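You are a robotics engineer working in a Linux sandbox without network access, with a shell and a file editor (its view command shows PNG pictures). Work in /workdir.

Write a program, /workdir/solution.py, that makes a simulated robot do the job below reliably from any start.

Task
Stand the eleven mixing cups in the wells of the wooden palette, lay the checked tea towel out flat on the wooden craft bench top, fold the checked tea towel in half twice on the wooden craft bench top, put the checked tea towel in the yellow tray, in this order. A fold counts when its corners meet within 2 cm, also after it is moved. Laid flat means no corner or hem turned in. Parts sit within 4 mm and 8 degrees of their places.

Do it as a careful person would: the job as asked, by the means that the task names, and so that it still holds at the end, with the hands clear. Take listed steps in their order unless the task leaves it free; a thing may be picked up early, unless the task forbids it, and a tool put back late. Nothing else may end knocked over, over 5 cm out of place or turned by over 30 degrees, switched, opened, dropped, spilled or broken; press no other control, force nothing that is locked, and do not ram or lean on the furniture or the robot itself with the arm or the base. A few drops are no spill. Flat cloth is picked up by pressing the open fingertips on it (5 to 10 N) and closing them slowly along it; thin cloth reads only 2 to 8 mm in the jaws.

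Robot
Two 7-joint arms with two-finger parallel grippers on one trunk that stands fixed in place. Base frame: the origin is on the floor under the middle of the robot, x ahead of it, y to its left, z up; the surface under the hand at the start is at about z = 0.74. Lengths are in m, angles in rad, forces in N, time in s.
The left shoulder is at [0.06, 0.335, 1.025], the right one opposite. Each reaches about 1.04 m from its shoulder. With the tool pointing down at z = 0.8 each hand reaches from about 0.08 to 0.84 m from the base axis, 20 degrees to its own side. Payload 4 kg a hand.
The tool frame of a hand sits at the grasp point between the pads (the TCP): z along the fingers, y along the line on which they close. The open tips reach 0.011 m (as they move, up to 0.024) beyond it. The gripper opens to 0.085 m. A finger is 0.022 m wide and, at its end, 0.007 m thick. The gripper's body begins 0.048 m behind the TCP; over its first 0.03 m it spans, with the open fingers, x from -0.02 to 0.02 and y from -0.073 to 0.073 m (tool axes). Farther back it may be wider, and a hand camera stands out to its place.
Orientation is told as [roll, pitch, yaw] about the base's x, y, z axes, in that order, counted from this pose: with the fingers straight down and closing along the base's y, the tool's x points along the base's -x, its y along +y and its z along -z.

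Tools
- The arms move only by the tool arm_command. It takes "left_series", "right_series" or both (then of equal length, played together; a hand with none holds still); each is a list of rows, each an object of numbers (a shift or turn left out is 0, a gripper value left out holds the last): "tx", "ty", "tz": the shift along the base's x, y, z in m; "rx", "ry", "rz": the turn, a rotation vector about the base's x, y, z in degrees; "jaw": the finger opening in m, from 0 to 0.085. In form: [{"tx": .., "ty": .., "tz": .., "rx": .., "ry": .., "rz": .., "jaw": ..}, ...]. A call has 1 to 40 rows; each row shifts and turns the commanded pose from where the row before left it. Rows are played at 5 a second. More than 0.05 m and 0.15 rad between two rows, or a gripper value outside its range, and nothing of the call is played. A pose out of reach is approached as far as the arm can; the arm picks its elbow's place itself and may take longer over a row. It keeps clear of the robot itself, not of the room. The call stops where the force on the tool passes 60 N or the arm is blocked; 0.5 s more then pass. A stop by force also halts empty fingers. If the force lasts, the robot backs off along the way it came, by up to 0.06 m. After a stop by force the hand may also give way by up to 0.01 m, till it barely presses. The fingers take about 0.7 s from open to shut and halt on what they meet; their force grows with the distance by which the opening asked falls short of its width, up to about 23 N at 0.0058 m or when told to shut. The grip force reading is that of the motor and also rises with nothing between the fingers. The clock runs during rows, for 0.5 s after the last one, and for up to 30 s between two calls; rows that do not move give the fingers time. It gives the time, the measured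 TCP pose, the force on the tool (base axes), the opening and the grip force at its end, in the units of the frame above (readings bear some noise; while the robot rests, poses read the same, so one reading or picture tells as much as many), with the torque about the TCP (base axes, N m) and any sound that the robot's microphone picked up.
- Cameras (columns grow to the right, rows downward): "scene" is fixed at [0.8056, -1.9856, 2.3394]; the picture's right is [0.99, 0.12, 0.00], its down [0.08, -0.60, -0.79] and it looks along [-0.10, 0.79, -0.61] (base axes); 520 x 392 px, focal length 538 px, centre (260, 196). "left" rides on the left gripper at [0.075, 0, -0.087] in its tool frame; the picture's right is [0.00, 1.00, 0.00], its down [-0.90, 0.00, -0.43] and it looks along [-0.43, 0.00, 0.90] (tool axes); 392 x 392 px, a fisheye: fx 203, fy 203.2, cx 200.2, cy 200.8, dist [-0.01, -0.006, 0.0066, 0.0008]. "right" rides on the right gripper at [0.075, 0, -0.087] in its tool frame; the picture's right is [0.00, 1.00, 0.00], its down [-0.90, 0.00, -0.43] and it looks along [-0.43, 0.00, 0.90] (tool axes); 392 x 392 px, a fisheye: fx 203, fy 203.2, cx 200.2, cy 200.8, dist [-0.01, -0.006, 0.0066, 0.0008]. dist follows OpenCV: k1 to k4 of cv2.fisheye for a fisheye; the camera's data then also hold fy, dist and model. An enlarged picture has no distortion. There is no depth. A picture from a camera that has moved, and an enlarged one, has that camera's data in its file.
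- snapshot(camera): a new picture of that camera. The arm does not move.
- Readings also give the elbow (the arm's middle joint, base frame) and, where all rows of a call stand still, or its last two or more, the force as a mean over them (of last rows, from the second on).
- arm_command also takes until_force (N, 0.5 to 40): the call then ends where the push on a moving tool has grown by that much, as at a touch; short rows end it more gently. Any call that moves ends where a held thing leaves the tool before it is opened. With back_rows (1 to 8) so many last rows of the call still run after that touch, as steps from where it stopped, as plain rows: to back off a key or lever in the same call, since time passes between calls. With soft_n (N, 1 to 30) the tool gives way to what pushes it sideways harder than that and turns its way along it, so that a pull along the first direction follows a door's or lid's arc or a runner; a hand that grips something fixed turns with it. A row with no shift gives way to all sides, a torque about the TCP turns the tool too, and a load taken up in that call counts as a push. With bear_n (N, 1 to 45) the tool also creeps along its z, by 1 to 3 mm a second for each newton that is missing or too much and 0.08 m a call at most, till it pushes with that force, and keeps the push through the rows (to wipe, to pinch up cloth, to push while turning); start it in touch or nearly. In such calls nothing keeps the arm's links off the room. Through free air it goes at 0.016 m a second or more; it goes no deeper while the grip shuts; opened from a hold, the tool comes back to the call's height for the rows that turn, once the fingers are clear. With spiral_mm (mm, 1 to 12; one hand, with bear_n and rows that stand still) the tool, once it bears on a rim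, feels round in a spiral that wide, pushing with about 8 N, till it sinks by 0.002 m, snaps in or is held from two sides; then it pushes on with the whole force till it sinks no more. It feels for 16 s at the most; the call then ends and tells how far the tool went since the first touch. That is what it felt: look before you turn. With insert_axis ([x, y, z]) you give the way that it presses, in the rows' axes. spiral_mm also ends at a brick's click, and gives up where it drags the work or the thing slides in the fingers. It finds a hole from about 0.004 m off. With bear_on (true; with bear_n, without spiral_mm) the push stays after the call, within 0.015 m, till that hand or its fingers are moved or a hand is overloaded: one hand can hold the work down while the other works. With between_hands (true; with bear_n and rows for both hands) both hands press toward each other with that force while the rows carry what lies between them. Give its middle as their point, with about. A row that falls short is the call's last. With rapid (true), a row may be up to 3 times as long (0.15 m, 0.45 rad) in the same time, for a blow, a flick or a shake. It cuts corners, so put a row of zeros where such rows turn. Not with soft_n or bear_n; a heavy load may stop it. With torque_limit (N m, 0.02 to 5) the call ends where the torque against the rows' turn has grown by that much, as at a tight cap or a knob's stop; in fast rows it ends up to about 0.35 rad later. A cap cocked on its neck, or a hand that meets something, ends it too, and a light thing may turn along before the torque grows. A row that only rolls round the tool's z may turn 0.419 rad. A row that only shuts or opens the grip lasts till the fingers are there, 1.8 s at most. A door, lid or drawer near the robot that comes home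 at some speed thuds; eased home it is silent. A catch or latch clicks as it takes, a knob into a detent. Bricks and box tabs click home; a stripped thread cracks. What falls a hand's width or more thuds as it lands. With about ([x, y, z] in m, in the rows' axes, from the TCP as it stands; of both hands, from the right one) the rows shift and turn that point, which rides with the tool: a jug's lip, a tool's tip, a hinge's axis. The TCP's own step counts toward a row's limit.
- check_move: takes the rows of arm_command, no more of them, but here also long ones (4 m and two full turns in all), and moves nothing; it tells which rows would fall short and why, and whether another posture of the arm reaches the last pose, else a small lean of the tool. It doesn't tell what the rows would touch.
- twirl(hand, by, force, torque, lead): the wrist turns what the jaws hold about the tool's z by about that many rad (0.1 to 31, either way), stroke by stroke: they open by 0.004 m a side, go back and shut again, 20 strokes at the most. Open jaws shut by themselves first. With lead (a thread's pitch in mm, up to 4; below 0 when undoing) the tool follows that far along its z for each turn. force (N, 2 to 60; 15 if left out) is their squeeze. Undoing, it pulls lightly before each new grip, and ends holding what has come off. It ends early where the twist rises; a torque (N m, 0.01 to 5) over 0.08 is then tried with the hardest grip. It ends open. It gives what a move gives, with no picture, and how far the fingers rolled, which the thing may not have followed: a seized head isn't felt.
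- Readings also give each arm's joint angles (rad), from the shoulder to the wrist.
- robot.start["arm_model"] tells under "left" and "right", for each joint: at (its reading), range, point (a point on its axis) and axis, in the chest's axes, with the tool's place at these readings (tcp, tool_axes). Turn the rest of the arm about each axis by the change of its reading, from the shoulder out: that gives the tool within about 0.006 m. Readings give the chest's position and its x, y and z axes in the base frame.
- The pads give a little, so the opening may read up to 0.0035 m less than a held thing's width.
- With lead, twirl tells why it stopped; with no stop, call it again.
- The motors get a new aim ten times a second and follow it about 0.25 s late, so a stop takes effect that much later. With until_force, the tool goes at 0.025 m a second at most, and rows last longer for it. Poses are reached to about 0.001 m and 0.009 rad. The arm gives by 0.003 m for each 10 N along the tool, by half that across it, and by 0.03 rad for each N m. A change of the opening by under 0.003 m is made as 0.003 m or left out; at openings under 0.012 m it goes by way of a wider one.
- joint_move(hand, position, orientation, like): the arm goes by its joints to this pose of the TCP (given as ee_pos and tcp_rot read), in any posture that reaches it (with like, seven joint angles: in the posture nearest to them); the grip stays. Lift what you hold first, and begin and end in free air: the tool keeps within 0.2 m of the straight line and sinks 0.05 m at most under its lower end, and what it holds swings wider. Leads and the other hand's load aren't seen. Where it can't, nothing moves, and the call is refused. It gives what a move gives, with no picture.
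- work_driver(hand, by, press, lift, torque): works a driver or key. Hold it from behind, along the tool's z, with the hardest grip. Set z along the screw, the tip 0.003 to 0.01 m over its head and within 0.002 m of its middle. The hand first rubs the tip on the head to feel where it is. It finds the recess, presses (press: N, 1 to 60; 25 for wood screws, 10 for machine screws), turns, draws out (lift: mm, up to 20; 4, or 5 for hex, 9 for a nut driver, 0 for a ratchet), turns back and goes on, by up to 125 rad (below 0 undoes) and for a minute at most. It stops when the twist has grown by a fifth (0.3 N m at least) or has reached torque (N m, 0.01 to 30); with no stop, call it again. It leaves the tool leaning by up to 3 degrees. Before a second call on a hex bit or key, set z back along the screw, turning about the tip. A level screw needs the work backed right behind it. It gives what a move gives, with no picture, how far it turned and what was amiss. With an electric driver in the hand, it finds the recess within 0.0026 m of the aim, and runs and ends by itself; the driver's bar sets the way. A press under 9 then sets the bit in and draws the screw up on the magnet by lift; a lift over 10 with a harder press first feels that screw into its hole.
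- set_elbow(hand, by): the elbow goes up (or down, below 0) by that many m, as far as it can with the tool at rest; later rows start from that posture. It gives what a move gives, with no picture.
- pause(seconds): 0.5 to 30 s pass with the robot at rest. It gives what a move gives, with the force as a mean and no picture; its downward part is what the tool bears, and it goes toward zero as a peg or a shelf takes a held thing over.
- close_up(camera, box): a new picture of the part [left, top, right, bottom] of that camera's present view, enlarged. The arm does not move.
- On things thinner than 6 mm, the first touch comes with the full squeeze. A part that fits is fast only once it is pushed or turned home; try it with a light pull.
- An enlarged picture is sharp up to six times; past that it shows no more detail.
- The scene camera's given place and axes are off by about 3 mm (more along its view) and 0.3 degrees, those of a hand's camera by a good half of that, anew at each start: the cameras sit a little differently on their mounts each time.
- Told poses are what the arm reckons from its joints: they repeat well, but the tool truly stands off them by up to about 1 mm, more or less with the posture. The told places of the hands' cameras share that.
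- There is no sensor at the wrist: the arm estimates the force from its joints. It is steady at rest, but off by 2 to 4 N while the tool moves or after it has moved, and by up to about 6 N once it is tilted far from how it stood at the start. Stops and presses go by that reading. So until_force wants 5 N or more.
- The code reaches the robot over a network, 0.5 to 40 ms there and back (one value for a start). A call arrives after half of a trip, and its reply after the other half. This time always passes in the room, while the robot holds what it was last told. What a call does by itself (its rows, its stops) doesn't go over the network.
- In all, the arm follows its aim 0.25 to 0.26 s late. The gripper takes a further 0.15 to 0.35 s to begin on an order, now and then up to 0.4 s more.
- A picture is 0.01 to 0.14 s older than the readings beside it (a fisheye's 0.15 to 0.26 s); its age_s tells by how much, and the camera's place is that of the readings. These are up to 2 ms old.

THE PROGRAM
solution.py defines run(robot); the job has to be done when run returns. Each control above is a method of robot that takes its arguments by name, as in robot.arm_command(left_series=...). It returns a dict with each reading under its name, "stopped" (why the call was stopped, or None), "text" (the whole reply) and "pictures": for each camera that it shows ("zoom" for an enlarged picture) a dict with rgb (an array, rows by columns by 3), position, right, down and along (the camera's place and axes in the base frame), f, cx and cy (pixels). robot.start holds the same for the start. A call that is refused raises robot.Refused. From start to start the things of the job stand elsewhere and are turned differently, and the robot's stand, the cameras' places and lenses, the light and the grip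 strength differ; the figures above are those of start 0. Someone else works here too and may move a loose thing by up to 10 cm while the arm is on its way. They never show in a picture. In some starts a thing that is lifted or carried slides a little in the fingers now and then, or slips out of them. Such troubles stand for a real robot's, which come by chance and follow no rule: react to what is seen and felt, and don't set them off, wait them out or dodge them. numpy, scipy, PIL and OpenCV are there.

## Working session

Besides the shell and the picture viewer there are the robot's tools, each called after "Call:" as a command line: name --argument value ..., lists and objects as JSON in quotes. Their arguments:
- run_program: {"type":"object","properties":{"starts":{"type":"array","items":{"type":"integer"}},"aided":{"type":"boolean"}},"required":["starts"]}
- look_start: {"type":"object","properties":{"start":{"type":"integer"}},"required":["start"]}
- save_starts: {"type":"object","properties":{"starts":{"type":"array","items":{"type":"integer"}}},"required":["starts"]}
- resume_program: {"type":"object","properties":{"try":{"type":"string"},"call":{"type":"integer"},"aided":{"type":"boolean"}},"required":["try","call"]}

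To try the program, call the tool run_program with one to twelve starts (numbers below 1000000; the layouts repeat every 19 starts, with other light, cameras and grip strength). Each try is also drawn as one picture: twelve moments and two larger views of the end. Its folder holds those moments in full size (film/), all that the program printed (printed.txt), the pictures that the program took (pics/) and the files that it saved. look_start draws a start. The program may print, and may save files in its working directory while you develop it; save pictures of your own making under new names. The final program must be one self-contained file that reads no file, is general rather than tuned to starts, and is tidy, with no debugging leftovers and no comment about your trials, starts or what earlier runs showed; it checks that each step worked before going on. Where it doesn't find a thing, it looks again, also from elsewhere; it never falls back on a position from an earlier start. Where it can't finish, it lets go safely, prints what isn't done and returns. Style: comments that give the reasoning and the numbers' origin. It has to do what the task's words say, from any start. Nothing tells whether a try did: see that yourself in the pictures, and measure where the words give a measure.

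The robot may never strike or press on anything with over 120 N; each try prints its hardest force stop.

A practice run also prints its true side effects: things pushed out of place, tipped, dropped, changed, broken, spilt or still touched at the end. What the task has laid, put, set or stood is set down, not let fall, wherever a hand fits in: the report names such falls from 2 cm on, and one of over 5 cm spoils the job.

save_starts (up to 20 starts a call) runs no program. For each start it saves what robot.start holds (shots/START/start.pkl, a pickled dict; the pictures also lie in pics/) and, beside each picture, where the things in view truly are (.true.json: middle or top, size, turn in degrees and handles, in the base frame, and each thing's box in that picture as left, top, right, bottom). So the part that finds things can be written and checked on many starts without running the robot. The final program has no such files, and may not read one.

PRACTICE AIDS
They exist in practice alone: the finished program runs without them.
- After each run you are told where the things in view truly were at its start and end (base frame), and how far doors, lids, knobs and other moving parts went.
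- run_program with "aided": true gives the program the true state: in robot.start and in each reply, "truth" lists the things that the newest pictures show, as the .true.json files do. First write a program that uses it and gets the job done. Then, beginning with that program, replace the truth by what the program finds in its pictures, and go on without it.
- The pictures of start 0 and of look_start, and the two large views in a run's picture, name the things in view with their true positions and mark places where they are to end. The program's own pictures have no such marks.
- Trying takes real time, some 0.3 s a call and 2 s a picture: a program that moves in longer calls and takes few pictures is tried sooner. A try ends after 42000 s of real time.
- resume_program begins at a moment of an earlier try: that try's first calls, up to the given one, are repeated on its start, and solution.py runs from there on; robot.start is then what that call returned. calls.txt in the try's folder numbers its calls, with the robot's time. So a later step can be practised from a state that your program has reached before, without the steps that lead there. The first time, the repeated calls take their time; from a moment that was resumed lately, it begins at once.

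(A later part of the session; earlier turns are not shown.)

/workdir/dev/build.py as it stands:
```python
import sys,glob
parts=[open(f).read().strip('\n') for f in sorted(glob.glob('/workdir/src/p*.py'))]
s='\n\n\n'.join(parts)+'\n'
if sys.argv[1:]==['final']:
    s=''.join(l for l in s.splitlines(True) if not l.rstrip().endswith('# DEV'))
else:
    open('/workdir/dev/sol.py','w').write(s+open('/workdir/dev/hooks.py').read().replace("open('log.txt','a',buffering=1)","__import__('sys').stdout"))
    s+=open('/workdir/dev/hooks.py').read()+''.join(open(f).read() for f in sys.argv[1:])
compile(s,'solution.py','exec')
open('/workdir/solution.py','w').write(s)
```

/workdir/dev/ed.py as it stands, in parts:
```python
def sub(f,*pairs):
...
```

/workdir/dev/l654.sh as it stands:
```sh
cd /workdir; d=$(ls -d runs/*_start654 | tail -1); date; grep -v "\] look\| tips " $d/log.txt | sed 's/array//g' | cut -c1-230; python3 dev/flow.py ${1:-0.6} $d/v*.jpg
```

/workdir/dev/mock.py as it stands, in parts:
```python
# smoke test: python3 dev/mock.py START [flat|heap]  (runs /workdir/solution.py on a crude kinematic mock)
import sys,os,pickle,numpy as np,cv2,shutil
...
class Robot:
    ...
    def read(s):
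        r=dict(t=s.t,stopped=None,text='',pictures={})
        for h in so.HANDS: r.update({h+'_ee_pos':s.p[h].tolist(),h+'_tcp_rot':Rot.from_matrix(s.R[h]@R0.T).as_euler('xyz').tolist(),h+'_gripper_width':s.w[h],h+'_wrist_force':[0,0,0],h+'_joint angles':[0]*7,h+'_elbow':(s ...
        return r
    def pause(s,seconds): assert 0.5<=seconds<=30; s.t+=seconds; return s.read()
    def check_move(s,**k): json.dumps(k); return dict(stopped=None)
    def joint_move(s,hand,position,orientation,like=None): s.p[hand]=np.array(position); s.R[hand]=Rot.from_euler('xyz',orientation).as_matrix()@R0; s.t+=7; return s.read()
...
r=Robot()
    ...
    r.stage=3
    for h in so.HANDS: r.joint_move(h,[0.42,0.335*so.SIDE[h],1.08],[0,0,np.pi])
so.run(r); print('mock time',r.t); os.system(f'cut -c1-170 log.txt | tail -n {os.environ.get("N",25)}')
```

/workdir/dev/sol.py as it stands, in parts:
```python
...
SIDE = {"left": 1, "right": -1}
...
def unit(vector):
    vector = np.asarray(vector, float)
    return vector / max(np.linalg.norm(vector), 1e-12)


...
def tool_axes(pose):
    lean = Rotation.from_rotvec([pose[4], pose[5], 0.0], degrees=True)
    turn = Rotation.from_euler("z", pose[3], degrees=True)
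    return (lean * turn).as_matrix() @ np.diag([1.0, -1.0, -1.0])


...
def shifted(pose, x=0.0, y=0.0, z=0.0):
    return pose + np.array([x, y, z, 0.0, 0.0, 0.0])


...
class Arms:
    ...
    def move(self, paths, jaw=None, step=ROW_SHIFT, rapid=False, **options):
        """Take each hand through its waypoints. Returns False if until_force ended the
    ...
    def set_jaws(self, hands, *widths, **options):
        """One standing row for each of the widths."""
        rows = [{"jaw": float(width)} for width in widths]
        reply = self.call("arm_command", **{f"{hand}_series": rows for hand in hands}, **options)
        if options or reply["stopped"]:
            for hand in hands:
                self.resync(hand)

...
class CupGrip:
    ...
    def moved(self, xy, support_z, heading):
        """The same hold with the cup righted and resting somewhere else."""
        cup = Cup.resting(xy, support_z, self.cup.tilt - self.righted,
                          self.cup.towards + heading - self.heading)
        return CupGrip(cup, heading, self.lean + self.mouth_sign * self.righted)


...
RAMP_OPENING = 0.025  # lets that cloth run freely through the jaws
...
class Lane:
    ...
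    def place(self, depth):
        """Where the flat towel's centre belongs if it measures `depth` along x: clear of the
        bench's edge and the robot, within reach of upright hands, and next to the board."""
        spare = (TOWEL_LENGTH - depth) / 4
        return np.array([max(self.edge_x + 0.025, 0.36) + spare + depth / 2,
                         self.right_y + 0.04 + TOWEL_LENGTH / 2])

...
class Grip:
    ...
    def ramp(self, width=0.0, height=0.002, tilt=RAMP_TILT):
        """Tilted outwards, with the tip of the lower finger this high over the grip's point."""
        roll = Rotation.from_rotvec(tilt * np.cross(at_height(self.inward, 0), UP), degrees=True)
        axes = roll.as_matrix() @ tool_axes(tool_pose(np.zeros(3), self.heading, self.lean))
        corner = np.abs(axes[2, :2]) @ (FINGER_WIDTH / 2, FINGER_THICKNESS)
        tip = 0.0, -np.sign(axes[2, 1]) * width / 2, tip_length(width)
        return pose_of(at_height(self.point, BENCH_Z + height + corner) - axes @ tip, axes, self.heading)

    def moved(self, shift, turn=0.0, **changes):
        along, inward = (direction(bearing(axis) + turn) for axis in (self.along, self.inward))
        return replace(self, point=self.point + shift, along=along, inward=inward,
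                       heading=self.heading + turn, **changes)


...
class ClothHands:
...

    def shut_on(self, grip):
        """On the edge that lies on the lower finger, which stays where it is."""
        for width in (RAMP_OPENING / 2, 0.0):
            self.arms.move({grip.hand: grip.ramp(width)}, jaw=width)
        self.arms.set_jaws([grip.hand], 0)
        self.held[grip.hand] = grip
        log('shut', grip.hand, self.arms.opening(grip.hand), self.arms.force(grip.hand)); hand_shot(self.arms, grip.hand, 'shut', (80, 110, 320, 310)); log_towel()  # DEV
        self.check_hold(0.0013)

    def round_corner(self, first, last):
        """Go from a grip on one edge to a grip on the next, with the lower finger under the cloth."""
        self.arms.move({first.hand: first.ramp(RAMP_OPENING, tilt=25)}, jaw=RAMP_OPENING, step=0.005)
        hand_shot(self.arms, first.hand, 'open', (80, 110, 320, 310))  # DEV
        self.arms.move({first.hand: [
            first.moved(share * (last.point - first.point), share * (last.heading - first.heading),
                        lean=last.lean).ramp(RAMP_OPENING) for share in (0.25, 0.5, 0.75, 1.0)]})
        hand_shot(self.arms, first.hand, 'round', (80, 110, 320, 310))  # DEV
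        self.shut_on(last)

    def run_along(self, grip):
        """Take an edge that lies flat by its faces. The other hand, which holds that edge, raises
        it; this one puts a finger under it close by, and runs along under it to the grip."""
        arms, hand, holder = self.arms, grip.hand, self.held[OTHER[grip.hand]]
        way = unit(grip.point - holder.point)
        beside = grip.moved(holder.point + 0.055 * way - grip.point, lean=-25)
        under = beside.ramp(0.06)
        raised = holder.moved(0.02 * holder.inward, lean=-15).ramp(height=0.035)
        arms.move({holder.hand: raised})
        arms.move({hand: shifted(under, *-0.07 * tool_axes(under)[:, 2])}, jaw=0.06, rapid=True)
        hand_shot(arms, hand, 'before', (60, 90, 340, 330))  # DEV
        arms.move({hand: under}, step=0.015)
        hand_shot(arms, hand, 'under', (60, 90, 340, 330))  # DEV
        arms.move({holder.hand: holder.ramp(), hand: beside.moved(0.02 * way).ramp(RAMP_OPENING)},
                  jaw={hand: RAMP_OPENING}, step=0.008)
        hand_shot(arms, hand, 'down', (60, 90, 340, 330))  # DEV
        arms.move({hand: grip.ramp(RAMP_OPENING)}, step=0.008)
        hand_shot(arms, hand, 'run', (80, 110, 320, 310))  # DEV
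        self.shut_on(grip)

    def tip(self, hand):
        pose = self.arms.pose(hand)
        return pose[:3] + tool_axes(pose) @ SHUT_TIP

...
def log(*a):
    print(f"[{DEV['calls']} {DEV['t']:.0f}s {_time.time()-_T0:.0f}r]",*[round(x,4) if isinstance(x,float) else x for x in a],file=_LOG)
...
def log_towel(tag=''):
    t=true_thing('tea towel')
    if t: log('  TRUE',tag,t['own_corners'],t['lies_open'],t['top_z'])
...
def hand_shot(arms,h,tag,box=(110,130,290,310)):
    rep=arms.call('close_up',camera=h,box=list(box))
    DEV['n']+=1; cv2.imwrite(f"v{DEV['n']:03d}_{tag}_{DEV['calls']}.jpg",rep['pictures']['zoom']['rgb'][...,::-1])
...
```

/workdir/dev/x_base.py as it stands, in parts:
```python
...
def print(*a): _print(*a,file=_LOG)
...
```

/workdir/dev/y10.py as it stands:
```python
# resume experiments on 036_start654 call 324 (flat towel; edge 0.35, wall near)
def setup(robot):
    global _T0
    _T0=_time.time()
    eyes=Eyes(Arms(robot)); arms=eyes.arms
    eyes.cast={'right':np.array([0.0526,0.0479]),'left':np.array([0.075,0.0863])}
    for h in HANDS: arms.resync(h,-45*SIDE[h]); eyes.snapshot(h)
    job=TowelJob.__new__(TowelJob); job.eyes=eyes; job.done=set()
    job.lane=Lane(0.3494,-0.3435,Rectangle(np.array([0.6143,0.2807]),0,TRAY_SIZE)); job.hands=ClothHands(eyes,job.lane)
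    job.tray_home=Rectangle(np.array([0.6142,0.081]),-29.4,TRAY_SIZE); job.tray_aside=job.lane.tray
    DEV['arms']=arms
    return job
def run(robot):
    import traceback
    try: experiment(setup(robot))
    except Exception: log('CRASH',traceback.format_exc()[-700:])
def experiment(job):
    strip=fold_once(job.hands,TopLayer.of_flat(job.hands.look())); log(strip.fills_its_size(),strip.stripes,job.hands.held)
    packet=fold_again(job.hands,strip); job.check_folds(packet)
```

```bash
cd /workdir && cat src/p6*
```

```text
# ----------------------------------------------------------------------------------------
# Seeing the towel
#
# It measures 8 x 6 checks. A pink stripe runs along two sides of every check, and stripes
# are red where they cross. So one corner has a stripe along both its hems, the opposite
# one along neither, and the other two along one hem each.
# ----------------------------------------------------------------------------------------

CHECK, STRIPE = 0.0488, 0.0145
TOWEL_LENGTH, TOWEL_WIDTH = 8 * CHECK, 6 * CHECK
TOWEL_DIAGONAL = np.hypot(TOWEL_LENGTH, TOWEL_WIDTH)
LAYER = 0.002
CLOTH_Z = BENCH_Z + LAYER
# The pattern's misfit is 0.06 to 0.13 at a flat corner and up to 0.2 at a wavy one. Where a
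# fold only looks like a corner, it is 0.22 or more.
REAL_MISFIT = 0.21


def stripe_at(distance):
    """1 on a stripe and 0 off it, at this distance from a striped hem; blurred like a picture."""
    off_middle = np.abs(wrap(distance - STRIPE / 2, period=CHECK))
    return np.clip(0.5 + (STRIPE / 2 - off_middle) / 0.004, 0.0, 1.0)


@dataclass
class Corner:
    """A point that juts out of the towel's outline."""
    point: np.ndarray
    hems: np.ndarray  # unit vectors along its two sides
    stripes: tuple    # for each, 1 if it sets out across a stripe, and -1 if across white
    misfit: float     # how unlike a real, flat corner it looks

    @property
    def real(self):
        return self.misfit < REAL_MISFIT

    @property
    def inward(self):
        return unit(self.hems.sum(axis=0))

    def facing(self, point):
        """The same corner, with that hem first which leads towards a point."""
        order = 1 if (self.hems[0] - self.hems[1]) @ (point - self.point) > 0 else -1
        return Corner(self.point, self.hems[::order], self.stripes[::order], self.misfit)


@dataclass
class Hem:
    """A stretch of hem by which the towel can be lifted."""
    ends: tuple  # as corners that face each other; the first one is real
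    length: float

    @property
    def flat(self):
        return self.ends[1].real


class TowelView(TopView):
    """A top view with the towel picked out."""

    def __init__(self, pictures, low, high, edge_x, z=CLOTH_Z):
        super().__init__(pictures, low, high, z, 0.001)
        usable = self.seen & (self.xy[..., 0] > edge_x)
        usable &= self.brightness > np.median(self.brightness[usable]) - 0.95  # no grippers
        # Wood is no more red than yellow; the squares are by 0.8, or by 0.5 when blurred.
        squares = opened(usable & (self.redness - self.yellowness > 0.35), 2)
        if self.area(squares) < STRIPE ** 2:
            raise OutOfSight("the towel is not in sight")
        # The cloth next to the red squares shows what its colours are in this light.
        beside = usable & (cv2.dilate(squares.astype(np.uint8), disc(12)) > 0)
        beside &= ~squares
        cloth_level = np.percentile(self.yellowness[beside], 35)
        paleness = np.clip((cloth_level + 0.16 - self.yellowness) / 0.12, 0.0, 1.0)
        pale = usable & (paleness > 0.5)
        pale &= self.redness > np.percentile(self.redness[beside & pale], 15) - 0.17  # not green
        pale = opened(pale | squares, 2)
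        self.cloth = ndimage.binary_fill_holes(largest_part(closed(pale, 2), squares))
        self.bare = usable & (paleness < 0.5)
        self.cover = cv2.GaussianBlur(np.float32(~self.bare | self.cloth), (0, 0), 1.5)
        # 0 for white, 1 for pink and 2 for red: the number of stripes at each place.
        white = np.percentile(self.redness[self.cloth], 25)
        self.stripes = np.interp(self.redness - white, [0.0, 0.165, 0.8], [0, 1, 2])
        self.edge = self.outline(self.cloth)
        self.centre = self.xy[self.cloth].mean(axis=0)
        self.cut_off = self.sample(ndimage.distance_transform_edt(self.seen), self.edge) < 6

    @cached_property
    def corners(self):
        """The sharp points of the outline, those most like a real corner first."""
        edge = ndimage.gaussian_filter1d(self.edge, 2.0, axis=0, mode="wrap")
        ahead, behind = np.roll(edge, -18, axis=0) - edge, np.roll(edge, 18, axis=0) - edge
        angles = np.degrees(np.arctan2(cross(ahead.T, behind.T), (ahead * behind).sum(axis=1)))
        angles %= 360
        sharpest = angles == ndimage.minimum_filter1d(angles, 25, mode="wrap")
        sharpest &= ~self.cut_off
        found = [self.match_corner(edge[i], bearing(ahead[i]), bearing(ahead[i]) + angles[i])
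                 for i in np.flatnonzero(sharpest & (angles < max(135, angles.min() + 15)))]
        if not found:
            raise OutOfSight("no tip of the towel shows")
        return sorted(found, key=lambda corner: corner.misfit)

    def shortfall(self, point):
        """How near the outline comes to a point."""
        return np.linalg.norm(self.edge - point, axis=1).min()

    def match_pattern(self, guess, u, v, depth, phase=0.0):
        """Fit a patch of the pattern, and any bare bench beside it, near a guess. Its points
        lie u and v along the guess's hems, and `depth` inside the cloth's edge."""
        on_cloth, by_hem = depth > 0.002, (depth < 0.01) & (u + v < 0.045) & (depth.min() < 0)
        cover = np.clip(0.5 + depth[by_hem] / 0.004, 0.0, 1.0)
        pattern = stripe_at(guess.stripes[0] * (u + phase)) + stripe_at(guess.stripes[1] * v)

        def placed(fit):
            hems = direction([bearing(hem) for hem in guess.hems] + fit[2:4]).T
            return guess.point + fit[:2], hems

        def misfits(fit):
            point, hems = placed(fit)
            xy = point + (np.stack([u, v], axis=1) * (1 + fit[4:])) @ hems
            return np.concatenate([
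                (self.sample(self.stripes, xy) - pattern)[on_cloth] / np.sqrt(on_cloth.sum()),
                (self.sample(self.cover, xy[by_hem]) - cover) / np.sqrt(2 * by_hem.sum() + 1),
                # Cloth shears and wrinkles a little, but hardly stretches.
                [0.4 * hems[0] @ hems[1], *fit[4:]]])

        best = least_squares(misfits, np.zeros(6), x_scale=[0.002, 0.002, 4, 4, 0.05, 0.05],
                             max_nfev=20, ftol=1e-3)
        return Corner(*placed(best.x), guess.stripes, float(np.linalg.norm(best.fun)))

    def match_corner(self, point, first, second):
        """The kind of corner that best fits a point of the outline whose sides run at these
        bearings."""
        u, v = np.mgrid[-0.009:0.075:0.003, -0.009:0.075:0.003]
        u, v = u[u + v < 0.105], v[u + v < 0.105]
        square = direction((first + second) / 2 + np.array([-45, 45])).T
        corner = min((self.match_pattern(Corner(point, square, stripes, 0), u, v, np.minimum(u, v))
                      for stripes in itertools.product((1, -1), repeat=2)),
                     key=lambda match: match.misfit)
        # The pattern fits a corner whose very tip is turned in, but the outline stops short.
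        corner.misfit += 15 * max(self.shortfall(corner.point) - 0.005, 0)
        if not corner.real:
            corner.point, corner.hems = point, direction([first, second]).T
        return corner

    def follow_hem(self, corner):
        """Follow a real corner's first hem, half a check at a time, as far as the pattern fits,
        and yield the stretches that end beside the bare bench. If nothing lies across the hem,
        the one to the crumpled tip at its other end comes last."""
        u, v = (grid.ravel() for grid in np.mgrid[-0.058:-0.003:0.003, 0.003:0.058:0.003])
        length, stride = 1.5 * CHECK, CHECK / 2
        end = replace(corner, point=corner.point + length * corner.hems[0])
        while length < TOWEL_LENGTH - stride / 2:
            guess = replace(end, point=end.point + stride * end.hems[0])
            match = self.match_pattern(guess, u, v, v, length + stride)
            if match.misfit > 0.3 or np.linalg.norm(match.point - guess.point) > 0.008:
                break
            end, length = match, length + stride
            beside, within = [[-0.005, -0.01], [-0.03, -0.01]], [[-0.006, 0.006]]
            if end.real and self.is_bare(end.point + beside @ end.hems) \
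                    and not self.is_bare(end.point + within @ end.hems):
                yield Hem((corner, replace(end, hems=end.hems * [[-1], [1]])), length)
        for tip in self.corners:
            chord = tip.point - corner.point
            distance = np.linalg.norm(chord)
            if not tip.real and length < distance < TOWEL_LENGTH + 0.02 \
                    and chord @ corner.hems[0] > distance * np.cos(np.radians(14)):
                beside = np.linspace(corner.point, tip.point, 10) - 0.02 * corner.hems[1]
                if length > 0.6 * distance or self.is_bare(beside):
                    yield Hem((corner, tip), distance)

    @cached_property
    def box(self):
        return Rectangle.around(self.edge)

    @cached_property
    def outer_corners(self):
        """The corners nearest to those of the box: near right, far right, far left, near left."""
        points = sorted(self.box.corners, key=lambda point: bearing(point - self.box.centre))
        return [min(self.corners, key=lambda corner, point=point: np.linalg.norm(corner.point - point))
                for point in points]

    @property
    def share(self):
        """How much of the towel's area it covers."""
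        return self.area(self.cloth) / (TOWEL_LENGTH * TOWEL_WIDTH)

    @property
    def is_open(self):
        """Whether no more than a small corner can be turned in."""
        return bool(self.share > 0.97)

    def is_bare(self, points):
        return self.sample(self.cover, points).mean() < 0.25

    def is_whole(self, hem):
        end = hem.ends[1]
        return hem.flat and self.is_bare(end.point + [[-0.01, 0.01], [-0.01, 0.03]] @ end.hems)

    @cached_property
    def hems(self):
        """The best first: a whole hem, else the longest; a crumpled end counts against it."""
        def merit(hem):
            quality = 1 + 2 * self.is_whole(hem) - sum(end.misfit for end in hem.ends)
            return hem.length + CHECK * hem.flat * quality

        found = [hem for corner in self.corners if corner.real for along in corner.hems
                 for hem in self.follow_hem(corner.facing(corner.point + along))]
        return sorted(found, key=merit, reverse=True)


@dataclass
class TopLayer:
    """The uppermost layer of the flat or folded towel. A place on it is counted from one of its
    corners, along the long hem and along the short one."""
    view: TowelView
    axes: np.ndarray
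    stripes: np.ndarray  # as those of a corner
    size: np.ndarray

    @classmethod
    def of_flat(cls, view):
        corner = min(view.outer_corners, key=lambda corner: corner.misfit)
        axes = view.box.axes * np.sign(view.box.axes @ (view.centre - corner.point))[:, None]
        stripes = corner.facing(corner.point + axes[0]).stripes
        return cls(view, axes, np.array(stripes), np.array([TOWEL_LENGTH, TOWEL_WIDTH]))

    def seen_in(self, view):
        """The same layer in a new view, with its corner at the near right."""
        left = view.box.leftward[0]
        return replace(self, view=view, axes=np.array([direction(bearing(left) - 90), left]))

    def find(self, place):
        """Where a place lies, by the phase of the stripes in the check around it. The outline
        alone would be misled by wrinkles, and by lower layers that stick out."""
        view = self.view
        guess = view.centre + (place - self.size / 2) @ self.axes
        local = (view.xy[view.cloth] - guess) @ self.axes.T
        weights = view.stripes[view.cloth] * (np.abs(local).max(axis=1) < CHECK / 2)
        wave = weights @ np.exp(2j * np.pi * (local + place - self.stripes * STRIPE / 2) / CHECK)
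        return guess + np.angle(wave) / (2 * np.pi) * CHECK @ self.axes

    def outline(self):
        """That of all layers, as places on this one."""
        places = np.array(list(itertools.product(
            *(np.linspace(0.04, side - 0.04, round(side / CHECK)) for side in self.size))))
        points = at_height([self.find(place) for place in places], 1)
        return at_height(self.view.edge, 1) @ np.linalg.lstsq(points, places, rcond=None)[0]

    def corner_gap(self):
        """How far apart the four corners of the twice folded towel lie. A longer layer shows in
        the outline. The lowest one may be shorter and hidden, but its corner is the mirror
        image of the top one in the second fold."""
        u, v = self.outline().T
        # A corner ends 1 to 2 mm short of where its hems would meet.
        top, longest = 0.0015 + np.array([(0, 0), (u[v < 0.04].min(), v[u < 0.04].min())])
        on_fold = (v > 0.75 * self.size[1]) & (u > 0.015) & (u < 0.15)
        slope, width = np.polyfit(u[on_fold], v[on_fold], 1)
        mirrored = -slope * TOWEL_WIDTH, 2 * width - TOWEL_WIDTH + 0.01  # the loop takes up 1 cm
        lowest = np.clip(mirrored, longest, (max(u.max() - self.size[0], longest[0]), np.inf))
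        log('  layers', (np.array([top, longest, lowest]) * 1000).round().tolist())  # DEV
        return max(np.linalg.norm(a - b) for a, b in itertools.combinations((top, longest, lowest), 2))

    def fills_its_size(self):
        """Layers that miss each other by 2 cm make the towel 1 cm larger if they lie in line,
        and widen the box around it if they lie askew."""
        view = self.view
        sides = np.sqrt(12 * np.linalg.eigvalsh(np.cov(view.xy[view.cloth].T)))  # of a rectangle
        body, box = sides - sorted(self.size), np.sort(view.box.size) - sorted(self.size)
        dev_gap(view, body, box)  # DEV
        return np.abs(body).max() < 0.009 and box.max() < 0.017
```

```bash
cd /workdir && python3 - <<'E'
s=open('dev/mock.py').read()
s=s.replace("    def check_move(","    def set_elbow(s,hand,by): print('SET_ELBOW',hand); return s.read()\n    def check_move(")
s=s.replace("r.joint_move(h,[0.42,0.335*so.SIDE[h],1.08],[0,0,np.pi])\nso.run","r.joint_move(h,[0.42,0.335*so.SIDE[h],1.08],[0,0,np.pi])\n    r.start=r.read()\nso.run")
open('dev/mock.py','w').write(s)
E
python3 dev/build.py dev/y10.py && N=40 python3 dev/mock.py 654 exp
```

```text
[9 17s 6r] look [([0.39, 0.101], 0, 0.05), ([0.403, -0.29], 1, 0.05), ([0.697, -0.28], 2, 0.06), ([0.682, 0.109], 1, 0.07)] hems [8.0, 6.0, 6.0, 8.0, 6.0, 8.0, 8.0, 6.0]
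[9 17s 6r]   TRUE  [[0.697, -0.28, 0.741], [0.683, 0.11, 0.741], [0.39, 0.1, 0.741], [0.404, -0.29, 0.741]] 1 0.74
[9 17s 6r] == fold 1 -88 [ 0. -0.]
[10 17s 6r]   ridge [('left', array([ 0.437 , -0.0937]), 2, 10), ('right', array([ 0.6498, -0.0862]), 2, 0)]
[13 26s 6r] pinched [('left', array([ 0.437 , -0.0937]), 0.003, array([0, 0, 0]), 0.7682107491432243), ('right', array([ 0.6498, -0.0862]), 0.003, array([0, 0, 0]), 0.766
[14 27s 6r]   lifted [0.003, 0.003]
[15 33s 6r]   tips [array([0.2744, 0.1065, 0.956 ]), array([ 0.2744, -0.1065,  0.9542])] [0.003, 0.003]
[15 33s 6r]   TRUE carried [[0.697, -0.28, 0.741], [0.683, 0.11, 0.741], [0.39, 0.1, 0.741], [0.404, -0.29, 0.741]] 1 0.74
[16 37s 6r]   tips [array([0.5536, 0.1065, 0.7478]), array([ 0.5536, -0.1065,  0.746 ])] [0.003, 0.003]
[16 37s 6r]   TRUE carried [[0.697, -0.28, 0.741], [0.683, 0.11, 0.741], [0.39, 0.1, 0.741], [0.404, -0.29, 0.741]] 1 0.74
[25 48s 7r] shut left 0.003 [0 0 0]
[26 48s 8r]   TRUE  [[0.572, -0.143, 0.741], [0.562, 0.15, 0.741], [0.367, 0.143, 0.741], [0.377, -0.15, 0.741]] 1 0.74
[33 54s 12r] look [([0.367, 0.143], 0, 0.05), ([0.377, -0.149], 1, 0.05), ([0.572, -0.142], 2, 0.06), ([0.561, 0.148], 1, 0.07)] hems [4.0, 6.0, 4.0, 6.0, 4.0, 6.0, 6.0, 
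[33 54s 12r]   TRUE  [[0.572, -0.143, 0.741], [0.562, 0.15, 0.741], [0.367, 0.143, 0.741], [0.377, -0.15, 0.741]] 1 0.74
[33 54s 12r] RESULT [195. 195.] share 0.495 body [-1. -1.] box [ 0. -0.]
[33 54s 12r] True [1. 1.] {'left': Grip(hand='left', point=array([0.5446, 0.1215]), along=array([1., 0.]), inward=array([ 0., -1.]), opening=0.0, flap=0.0, heading=0, lea
[33 54s 12r] == fold 2 [0.5446 0.1215] [0.3959 0.118 ] [array([ 0.5532, -0.1177]), array([ 0.4046, -0.1228])] [array([-0.1625,  0.1271]), array([-0.1623,  0.1287])]
[45 67s 14r] shut right 0.003 [0 0 0]
[46 67s 15r]   TRUE  [[0.572, -0.143, 0.741], [0.562, 0.15, 0.741], [0.367, 0.143, 0.741], [0.377, -0.15, 0.741]] 1 0.74
[48 68s 16r]   TRUE top [[0.572, -0.143, 0.741], [0.562, 0.15, 0.741], [0.367, 0.143, 0.741], [0.377, -0.15, 0.741]] 1 0.74
[51 71s 17r]   TRUE over [[0.572, -0.143, 0.741], [0.562, 0.15, 0.741], [0.367, 0.143, 0.741], [0.377, -0.15, 0.741]] 1 0.74
[60 78s 21r] look [([0.371, -0.004], 1, 0.05), ([0.568, -0.142], 1, 0.05), ([0.376, -0.148], 2, 0.06), ([0.563, 0.002], 0, 0.06)] hems [3.0, 4.0, 3.0, 4.0, 3.0, 4.0, 3.0,
[60 78s 21r]   TRUE  [[0.375, -0.15, 0.741], [0.57, -0.143, 0.741], [0.565, 0.004, 0.741], [0.37, -0.003, 0.741]] 1 0.74
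[60 78s 21r]   layers [[2.0, 2.0], [-14.0, -13.0], [-14.0, -13.0]]
[60 78s 21r] RESULT est 21.3
[60 78s 21r] RESULT [147. 195. 245.] share 0.242 body [-2. -3.] box [-2. -3.]
[60 78s 21r]   layers [[2.0, 2.0], [-14.0, -13.0], [-14.0, -13.0]]
[60 78s 21r] CRASH Traceback (most recent call last):
  File "/workdir/solution.py", line 2329, in run
    try: experiment(setup(robot))
         ~~~~~~~~~~^^^^^^^^^^^^^^
  File "/workdir/solution.py", line 2333, in experiment
    packet=fold_again(job.hands,strip); job.check_folds(packet)
                                        ~~~~~~~~~~~~~~~^^^^^^^^
  File "/workdir/solution.py", line 2153, in check_folds
    raise Trouble("the corners of the folded towel do not meet")
solution.Trouble: the corners of the folded towel do not meet

mock time 77.50000000000003
```

Call:
resume_program --try "036_start654" --call 324 --aided true

```text
start 654: the program ran to its end; ended at 481 s after 50 calls; force stops 0; side effects: towel tray was pushed out of place; cup towel is still touched; picture: runs/041_start654/film.png
truly, at the start (base frame, m): mixing cup middle [0.413, -0.396, 0.764], turned -87.0 degrees; mixing cup middle [0.418, -0.447, 0.764], turned -90.0 degrees; mixing cup middle [0.418, -0.513, 0.764], turned -90.0 degrees; mixing cup middle [0.418, -0.579, 0.764], turned -90.0 degrees; mixing cup middle [0.474, -0.414, 0.764], turned -90.0 degrees; mixing cup middle [0.474, -0.48, 0.764], turned -90.0 degrees; mixing cup middle [0.474, -0.546, 0.764], turned -90.0 degrees; mixing cup middle [0.539, -0.359, 0.764], turned 171.0 degrees; mixing cup middle [0.534, -0.467, 0.764], turned -54.0 degrees; mixing cup middle [0.469, -0.598, 0.764], turned -20.0 degrees; mixing cup middle [0.53, -0.579, 0.764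], turned -90.0 degrees; checked tea towel middle [0.652, -0.197, 0.759], its own corners [[0.615, -0.238, 0.741], [0.587, -0.115, 0.741], [0.631, -0.101, 0.741], [0.739, -0.264, 0.741]], 32% lying open; wooden craft bench top top [0.745, -0.155, 0.74], turned -90.0 degrees; towel tray top [0.614, 0.079, 0.744], turned -119.0 degrees; yellow tray middle [0.614, 0.079, 0.752], turned -119.0 degrees; cup board middle [0.56, -0.48, 0.748], turned -90.0 degrees
truly, at the end (base frame, m): mixing cup middle [0.603, -0.401, 0.769], turned -87.0 degrees; mixing cup middle [0.603, -0.557, 0.769], turned -44.0 degrees; mixing cup middle [0.602, -0.454, 0.769], turned -90.0 degrees; mixing cup middle [0.602, -0.506, 0.769], turned -90.0 degrees; mixing cup middle [0.698, -0.401, 0.769], turned -90.0 degrees; mixing cup middle [0.651, -0.532, 0.769], turned -90.0 degrees; mixing cup middle [0.651, -0.48, 0.769], turned -44.0 degrees; mixing cup middle [0.698, -0.557, 0.769], turned 171.0 degrees; mixing cup middle [0.699, -0.505, 0.769], turned -54.0 degrees; mixing cup middle [0.651, -0.428, 0.769], turned -20.0 degrees; mixing cup middle [0.699, -0.454, 0.769], turned -90.0 degrees; checked tea towel middle [0.471, -0.04, 0.746], its own corners [[0.397, -0.053, 0.745], [0.455, 0.103, 0.746], [0.383, -0.156, 0.741], [0.383, -0.144, 0.746]], 34% lying open; wooden craft bench top top [0.745, -0.155, 0.74], turned -90.0 degrees; towel tray top [0.613, 0.277, 0.744], turned -90.0 degrees; yellow tray middle [0.613, 0.277, 0.752], turned -90.0 degrees; lamp stem middle [0.68, 0.01, 0.487], turned 90.0 degrees
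```

```bash
cd /workdir && sh dev/l654.sh 0.6
```

```text
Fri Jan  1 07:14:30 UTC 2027
[9 413s 11r]   TRUE  [[0.399, -0.301, 0.741], [0.398, 0.086, 0.741], [0.689, 0.096, 0.749], [0.692, -0.298, 0.743]] 0.97 0.749
[9 413s 11r] == fold 1 -89 [-2. -3.]
[10 413s 15r]   !! check_move  left hand would fall short: row 5 (row 5: the arm would meet the other arm; short by 0.019 m and 0.0 rad; another posture of the arm reaches the last pose)
[11 413s 15r]   ridge [('left', ([ 0.44  , -0.1066]), 1, 10), ('right', ([ 0.6528, -0.1042]), 1, -10)]
[14 429s 106r] pinched [('left', ([ 0.44  , -0.1066]), 0.0028, ([ 0.4,  1.4, 10.1]), 0.7662), ('right', ([ 0.6528, -0.1042]), 0.004, ([-1.9,  1.5, 10.1]), 0.7655)]
[15 430s 116r]   lifted [0.0024, 0.0024]
[16 437s 179r]   TRUE carried [[0.264, 0.143, 0.774], [0.265, 0.132, 0.774], [0.279, -0.14, 0.771], [0.257, -0.132, 0.775]] 0.08 0.97
[17 442s 219r]   TRUE carried [[0.373, 0.15, 0.742], [0.373, 0.144, 0.741], [0.372, -0.152, 0.741], [0.374, -0.14, 0.746]] 0.49 0.762
[26 454s 313r] shut left 0.002 [-1.3 -1.2  1.5]
[27 454s 315r]   TRUE  [[0.361, 0.15, 0.742], [0.361, 0.143, 0.741], [0.38, -0.153, 0.741], [0.381, -0.141, 0.746]] 0.49 0.769
[34 461s 395r]   TRUE  [[0.361, 0.15, 0.742], [0.361, 0.143, 0.741], [0.38, -0.153, 0.741], [0.381, -0.141, 0.746]] 0.49 0.769
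[34 461s 395r] RESULT [ 7. 13.] share 0.495 body [-3. -0.] box [4. 5.]
[34 461s 395r] True [ 1. -1.] {'left': Grip(hand='left', point=([0.5452, 0.121 ]), along=([1., 0.]), inward=([ 0., -1.]), opening=0.0, flap=0.0, heading=0, lean=0, top=0.0, travel=(0.0, 0.0))}
[34 461s 395r] == fold 2 [0.5452 0.121 ] [0.3859 0.1217] [([ 0.5594, -0.0517]), ([ 0.4062, -0.1239])] [([-0.1224,  0.0371]), ([-0.1818,  0.1146])]
[46 477s 573r] shut right 0.0016 [16.8  0.8  4. ]
[47 477s 575r]   TRUE  [[0.34, 0.141, 0.744], [0.338, 0.136, 0.743], [0.383, -0.156, 0.741], [0.382, -0.144, 0.745]] 0.49 0.762
[49 479s 598r]   TRUE top [[0.346, -0.012, 0.832], [0.457, 0.102, 0.744], [0.383, -0.156, 0.741], [0.382, -0.144, 0.745]] 0.34 0.888
[50 481s 625r]   !! arm_command stopped in row 9 (right hand): the held thing left the tool; the commanded pose is now the measured one
[50 481s 625r] CRASH Traceback (most recent call last):
  File "solution.py", line 2329, in run
    try: experiment(setup(robot))
         ~~~~~~~~~~^^^^^^^^^^^^^^
  File "solution.py", line 2333, in experiment
    packet=fold_again(job.hands,strip); job.check_folds(packet)
  File "solution.py", line 2075, in fold_again
    hands.arms.move(paths, step=0.02)
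    ~~~~~~~~~~~~~~~^^^^^^^^^^^^^^^^^^
  File "solution.py", line 279, in move
    raise (Slipped if "left the tool" in why else Trouble)(why)
<run_path>.Slipped: stopped in row 9 (right hand): the held thing left the tool; the commanded pose is now the measured one

(474, 1676, 3)
```

View /workdir/view/m.jpg

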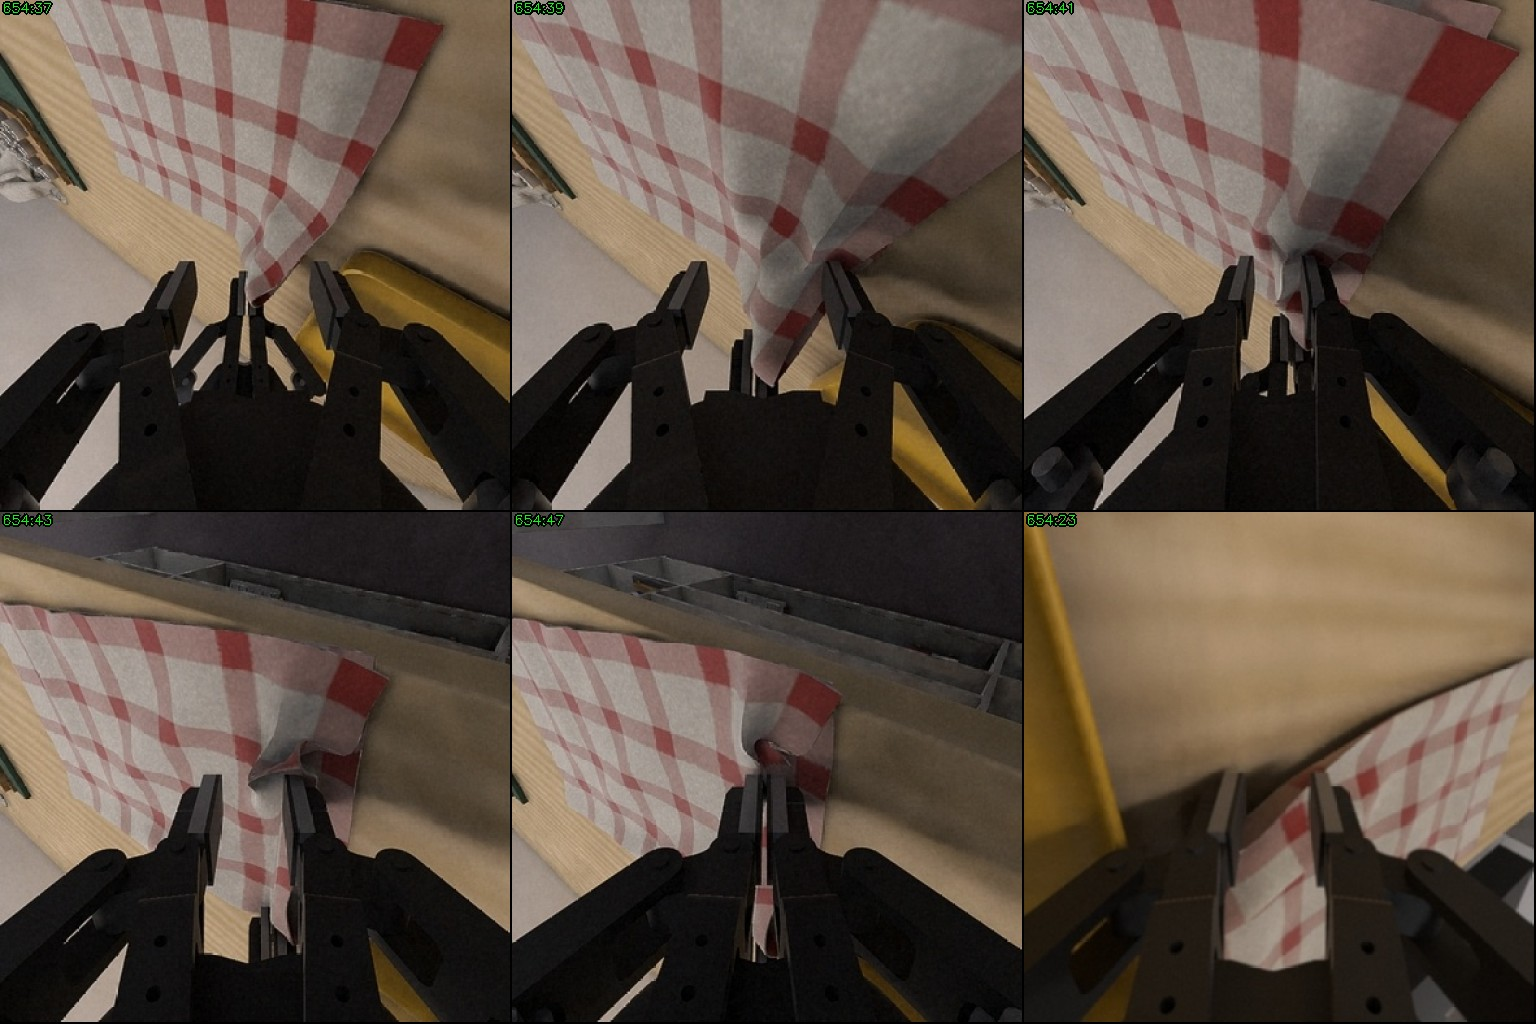

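```bash
cd /workdir && ls runs/041_start654/ runs/041_start654/film | head -50; d=runs/041_start654; python3 dev/flow.py 1.3 $d/v*before* $d/v*under* $d/v*down* / $d/v*_run* $d/v*shut_47* $d/v*round*; sed -n '324,400p' $d/calls.txt | cut -c1-200
```

```text
runs/041_start654/:
calls.txt
d001_towel.pkl
d005_towel.pkl
film
film.png
log.txt
pics
printed.txt
solution.py
v001_towel_9.jpg
v002_open_21.jpg
v003_round_23.jpg
v004_shut_27.jpg
v005_towel_34.jpg
v006_before_37.jpg
v007_under_39.jpg
v008_down_41.jpg
v009_run_43.jpg
v010_shut_47.jpg
v011_top_49.jpg

runs/041_start654/film:
00_0s.png
01_27s.png
02_48s.png
03_72s.png
04_97s.png
05_125s.png
06_166s.png
07_207s.png
08_258s.png
09_323s.png
10_402s.png
11_481s.png
(1024, 1536, 3)
324 410.8 s close_up
325 410.9 s snapshot
326 410.9 s snapshot
327 411.6 s arm_command
328 412.9 s pause
329 412.9 s snapshot
330 413.3 s close_up
331 413.3 s close_up
332 413.3 s close_up
333 413.4 s close_up
334 414.7 s check_move
335 414.8 s check_move
336 418.1 s arm_command
337 419.4 s arm_command
338 429.2 s arm_command
339 430.1 s arm_command
340 437.4 s arm_command
341 442.0 s arm_command
342 443.3 s arm_command
343 445.7 s arm_command
344 446.6 s arm_command
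345 446.6 s close_up
346 451.0 s arm_command
347 451.0 s close_up
348 452.3 s arm_command
349 453.5 s arm_command
350 454.3 s arm_command
351 454.3 s close_up
352 459.9 s arm_command
353 461.1 s pause
354 461.1 s snapshot
355 461.5 s close_up
356 461.5 s close_up
357 461.5 s close_up
358 461.6 s close_up
359 463.9 s arm_command
360 468.0 s arm_command
361 468.1 s close_up
362 469.6 s arm_command
363 469.6 s close_up
364 471.4 s arm_command
365 471.4 s close_up
366 473.9 s arm_command
367 474.0 s close_up
368 475.2 s arm_command
369 476.5 s arm_command
370 477.2 s arm_command
371 477.2 s close_up
372 479.0 s arm_command
373 479.1 s close_up
374 481.3 s arm_command
```

View /workdir/view/m.jpg

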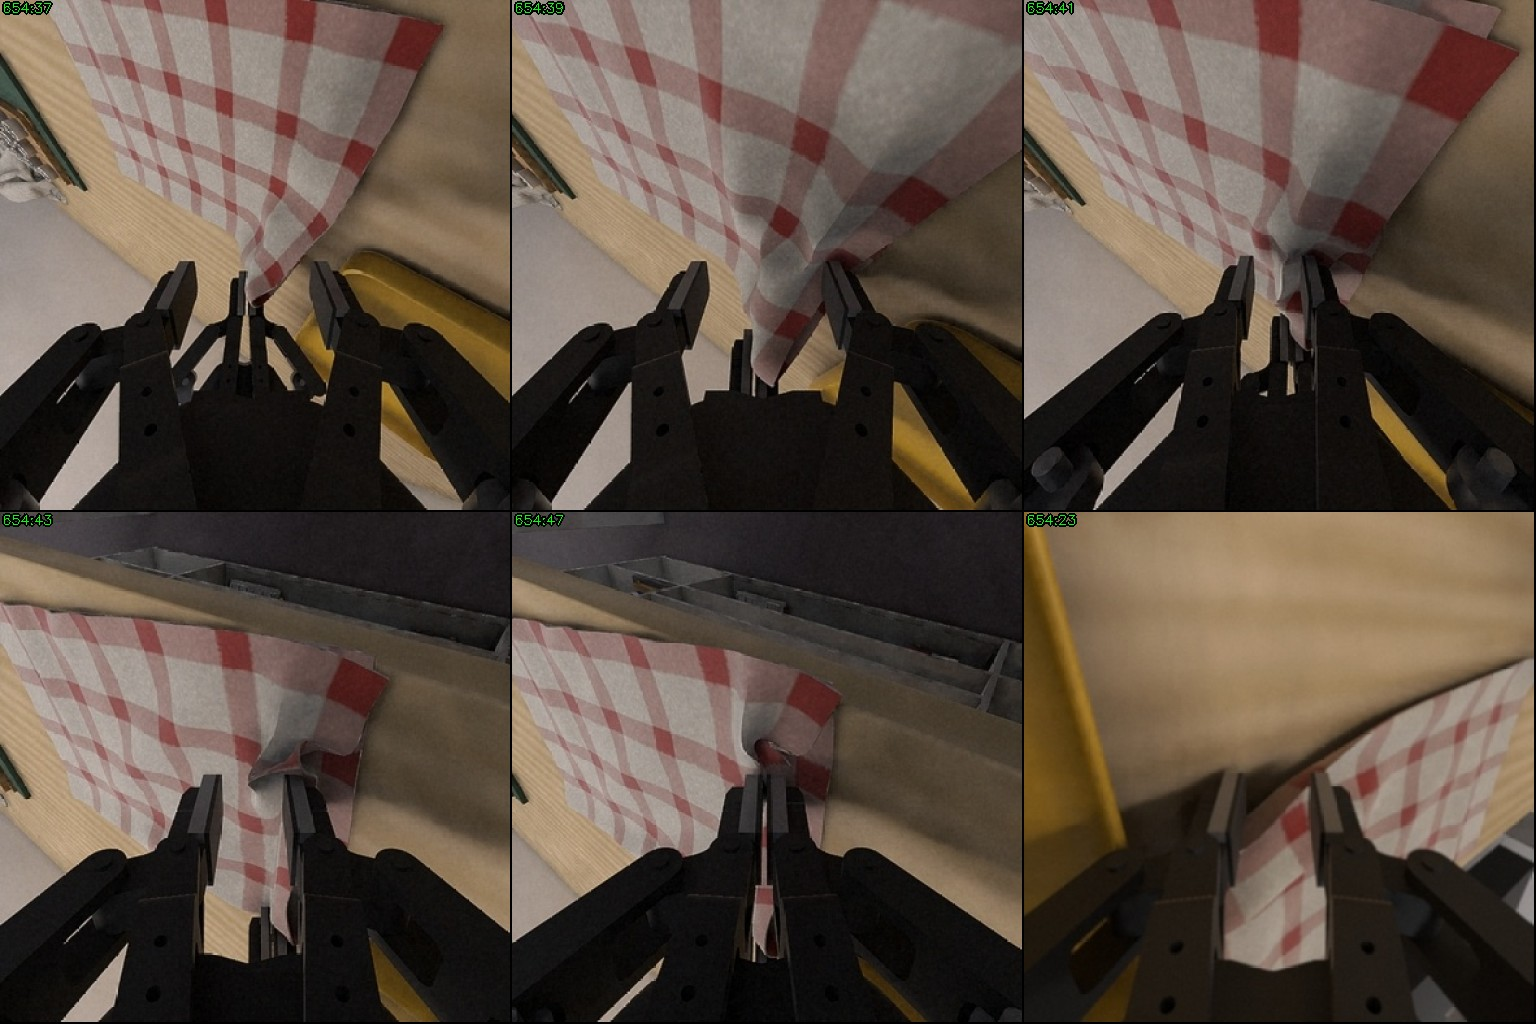

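```bash
cd /workdir && cat dev/ed.py && python3 - <<'E'
import sys; sys.path.insert(0,'dev')
from ed import sub
sub('p7', ('    def run_along(self, grip):','    def tip(self, hand):'), '''    def reach_under(self, grip, holder):
        """Take an edge that lies flat by its faces, although no finger is thin enough to slide
        under it. The other hand, which holds the next corner, peels the cloth back along the
        diagonal, and lays it down again once this one has a finger in its place."""
        arms, hand = self.arms, grip.hand
        under, down = grip.ramp(0.075), arms.aim[holder.hand]
        diagonal = unit(grip.inward + holder.inward)
        # As far up as along, it pulls at nothing; the bend then stands just beyond the finger.
        peel = (grip.point - holder.point) @ diagonal + 0.008
        peeled = holder.moved(peel * diagonal, 45, lean=-15).ramp(height=peel, tilt=20)
        log('peel', peel)  # DEV
        arms.move({hand: shifted(under, *-0.07 * tool_axes(under)[:, 2])}, jaw=0.075, rapid=True)
        arms.move({holder.hand: peeled}, step=0.015)
        hand_shot(arms, hand, 'before', (60, 90, 340, 330)); log_towel('peeled')  # DEV
        arms.move({hand: under}, step=0.015)
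        hand_shot(arms, hand, 'under', (60, 90, 340, 330)); log_towel('under')  # DEV
        arms.move({holder.hand: down}, step=0.015)
        hand_shot(arms, hand, 'down', (60, 90, 340, 330)); log_towel('down')  # DEV
        self.shut_on(grip, 0.075)

''',
('    def shut_on(self, grip):','        self.arms.set_jaws([grip.hand], 0)'), '''    def shut_on(self, grip, opening):
        """On the edge that lies on the lower finger, which stays where it is."""
        for width in np.linspace(opening, 0, round(opening / 0.0125) + 1)[1:]:
            self.arms.move({grip.hand: grip.ramp(width)}, jaw=width)
''',
'        self.shut_on(last)','        self.shut_on(last, RAMP_OPENING)')
E
sed -n '/def shut_on/,/def span/p' src/p7*
```

```text
def sub(f,*pairs):
    import glob
    f=glob.glob('/workdir/src/'+f+'*')[0] if not f.startswith('dev') else '/workdir/'+f; s=open(f).read()
    for a,b in zip(pairs[::2],pairs[1::2]):
        if isinstance(a,tuple):
            assert s.count(a[0])==1,(f,a[0],s.count(a[0])); i=s.index(a[0]); j=s.index(a[1],i+1) if a[1] else len(s); s=s[:i]+b+s[j:]
        else:
            assert s.count(a)==1,(f,a,s.count(a)); s=s.replace(a,b)
    open(f,'w').write(s)
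    def shut_on(self, grip, opening):
        """On the edge that lies on the lower finger, which stays where it is."""
        for width in np.linspace(opening, 0, round(opening / 0.0125) + 1)[1:]:
            self.arms.move({grip.hand: grip.ramp(width)}, jaw=width)
        self.arms.set_jaws([grip.hand], 0)
        self.held[grip.hand] = grip
        log('shut', grip.hand, self.arms.opening(grip.hand), self.arms.force(grip.hand)); hand_shot(self.arms, grip.hand, 'shut', (80, 110, 320, 310)); log_towel()  # DEV
        self.check_hold(0.0013)

    def round_corner(self, first, last):
        """Go from a grip on one edge to a grip on the next, with the lower finger under the cloth."""
        self.arms.move({first.hand: first.ramp(RAMP_OPENING, tilt=25)}, jaw=RAMP_OPENING, step=0.005)
        hand_shot(self.arms, first.hand, 'open', (80, 110, 320, 310))  # DEV
        self.arms.move({first.hand: [
            first.moved(share * (last.point - first.point), share * (last.heading - first.heading),
                        lean=last.lean).ramp(RAMP_OPENING) for share in (0.25, 0.5, 0.75, 1.0)]})
        hand_shot(self.arms, first.hand, 'round', (80, 110, 320, 310))  # DEV
        self.shut_on(last, RAMP_OPENING)

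    def reach_under(self, grip, holder):
        """Take an edge that lies flat by its faces, although no finger is thin enough to slide
        under it. The other hand, which holds the next corner, peels the cloth back along the
        diagonal, and lays it down again once this one has a finger in its place."""
        arms, hand = self.arms, grip.hand
        under, down = grip.ramp(0.075), arms.aim[holder.hand]
        diagonal = unit(grip.inward + holder.inward)
        # As far up as along, it pulls at nothing; the bend then stands just beyond the finger.
        peel = (grip.point - holder.point) @ diagonal + 0.008
        peeled = holder.moved(peel * diagonal, 45, lean=-15).ramp(height=peel, tilt=20)
        log('peel', peel)  # DEV
        arms.move({hand: shifted(under, *-0.07 * tool_axes(under)[:, 2])}, jaw=0.075, rapid=True)
        arms.move({holder.hand: peeled}, step=0.015)
        hand_shot(arms, hand, 'before', (60, 90, 340, 330)); log_towel('peeled')  # DEV
        arms.move({hand: under}, step=0.015)
        hand_shot(arms, hand, 'under', (60, 90, 340, 330)); log_towel('under')  # DEV
        arms.move({holder.hand: down}, step=0.015)
        hand_shot(arms, hand, 'down', (60, 90, 340, 330)); log_towel('down')  # DEV
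        self.shut_on(grip, 0.075)

    def tip(self, hand):
        pose = self.arms.pose(hand)
        return pose[:3] + tool_axes(pose) @ SHUT_TIP

    def span(self):
```

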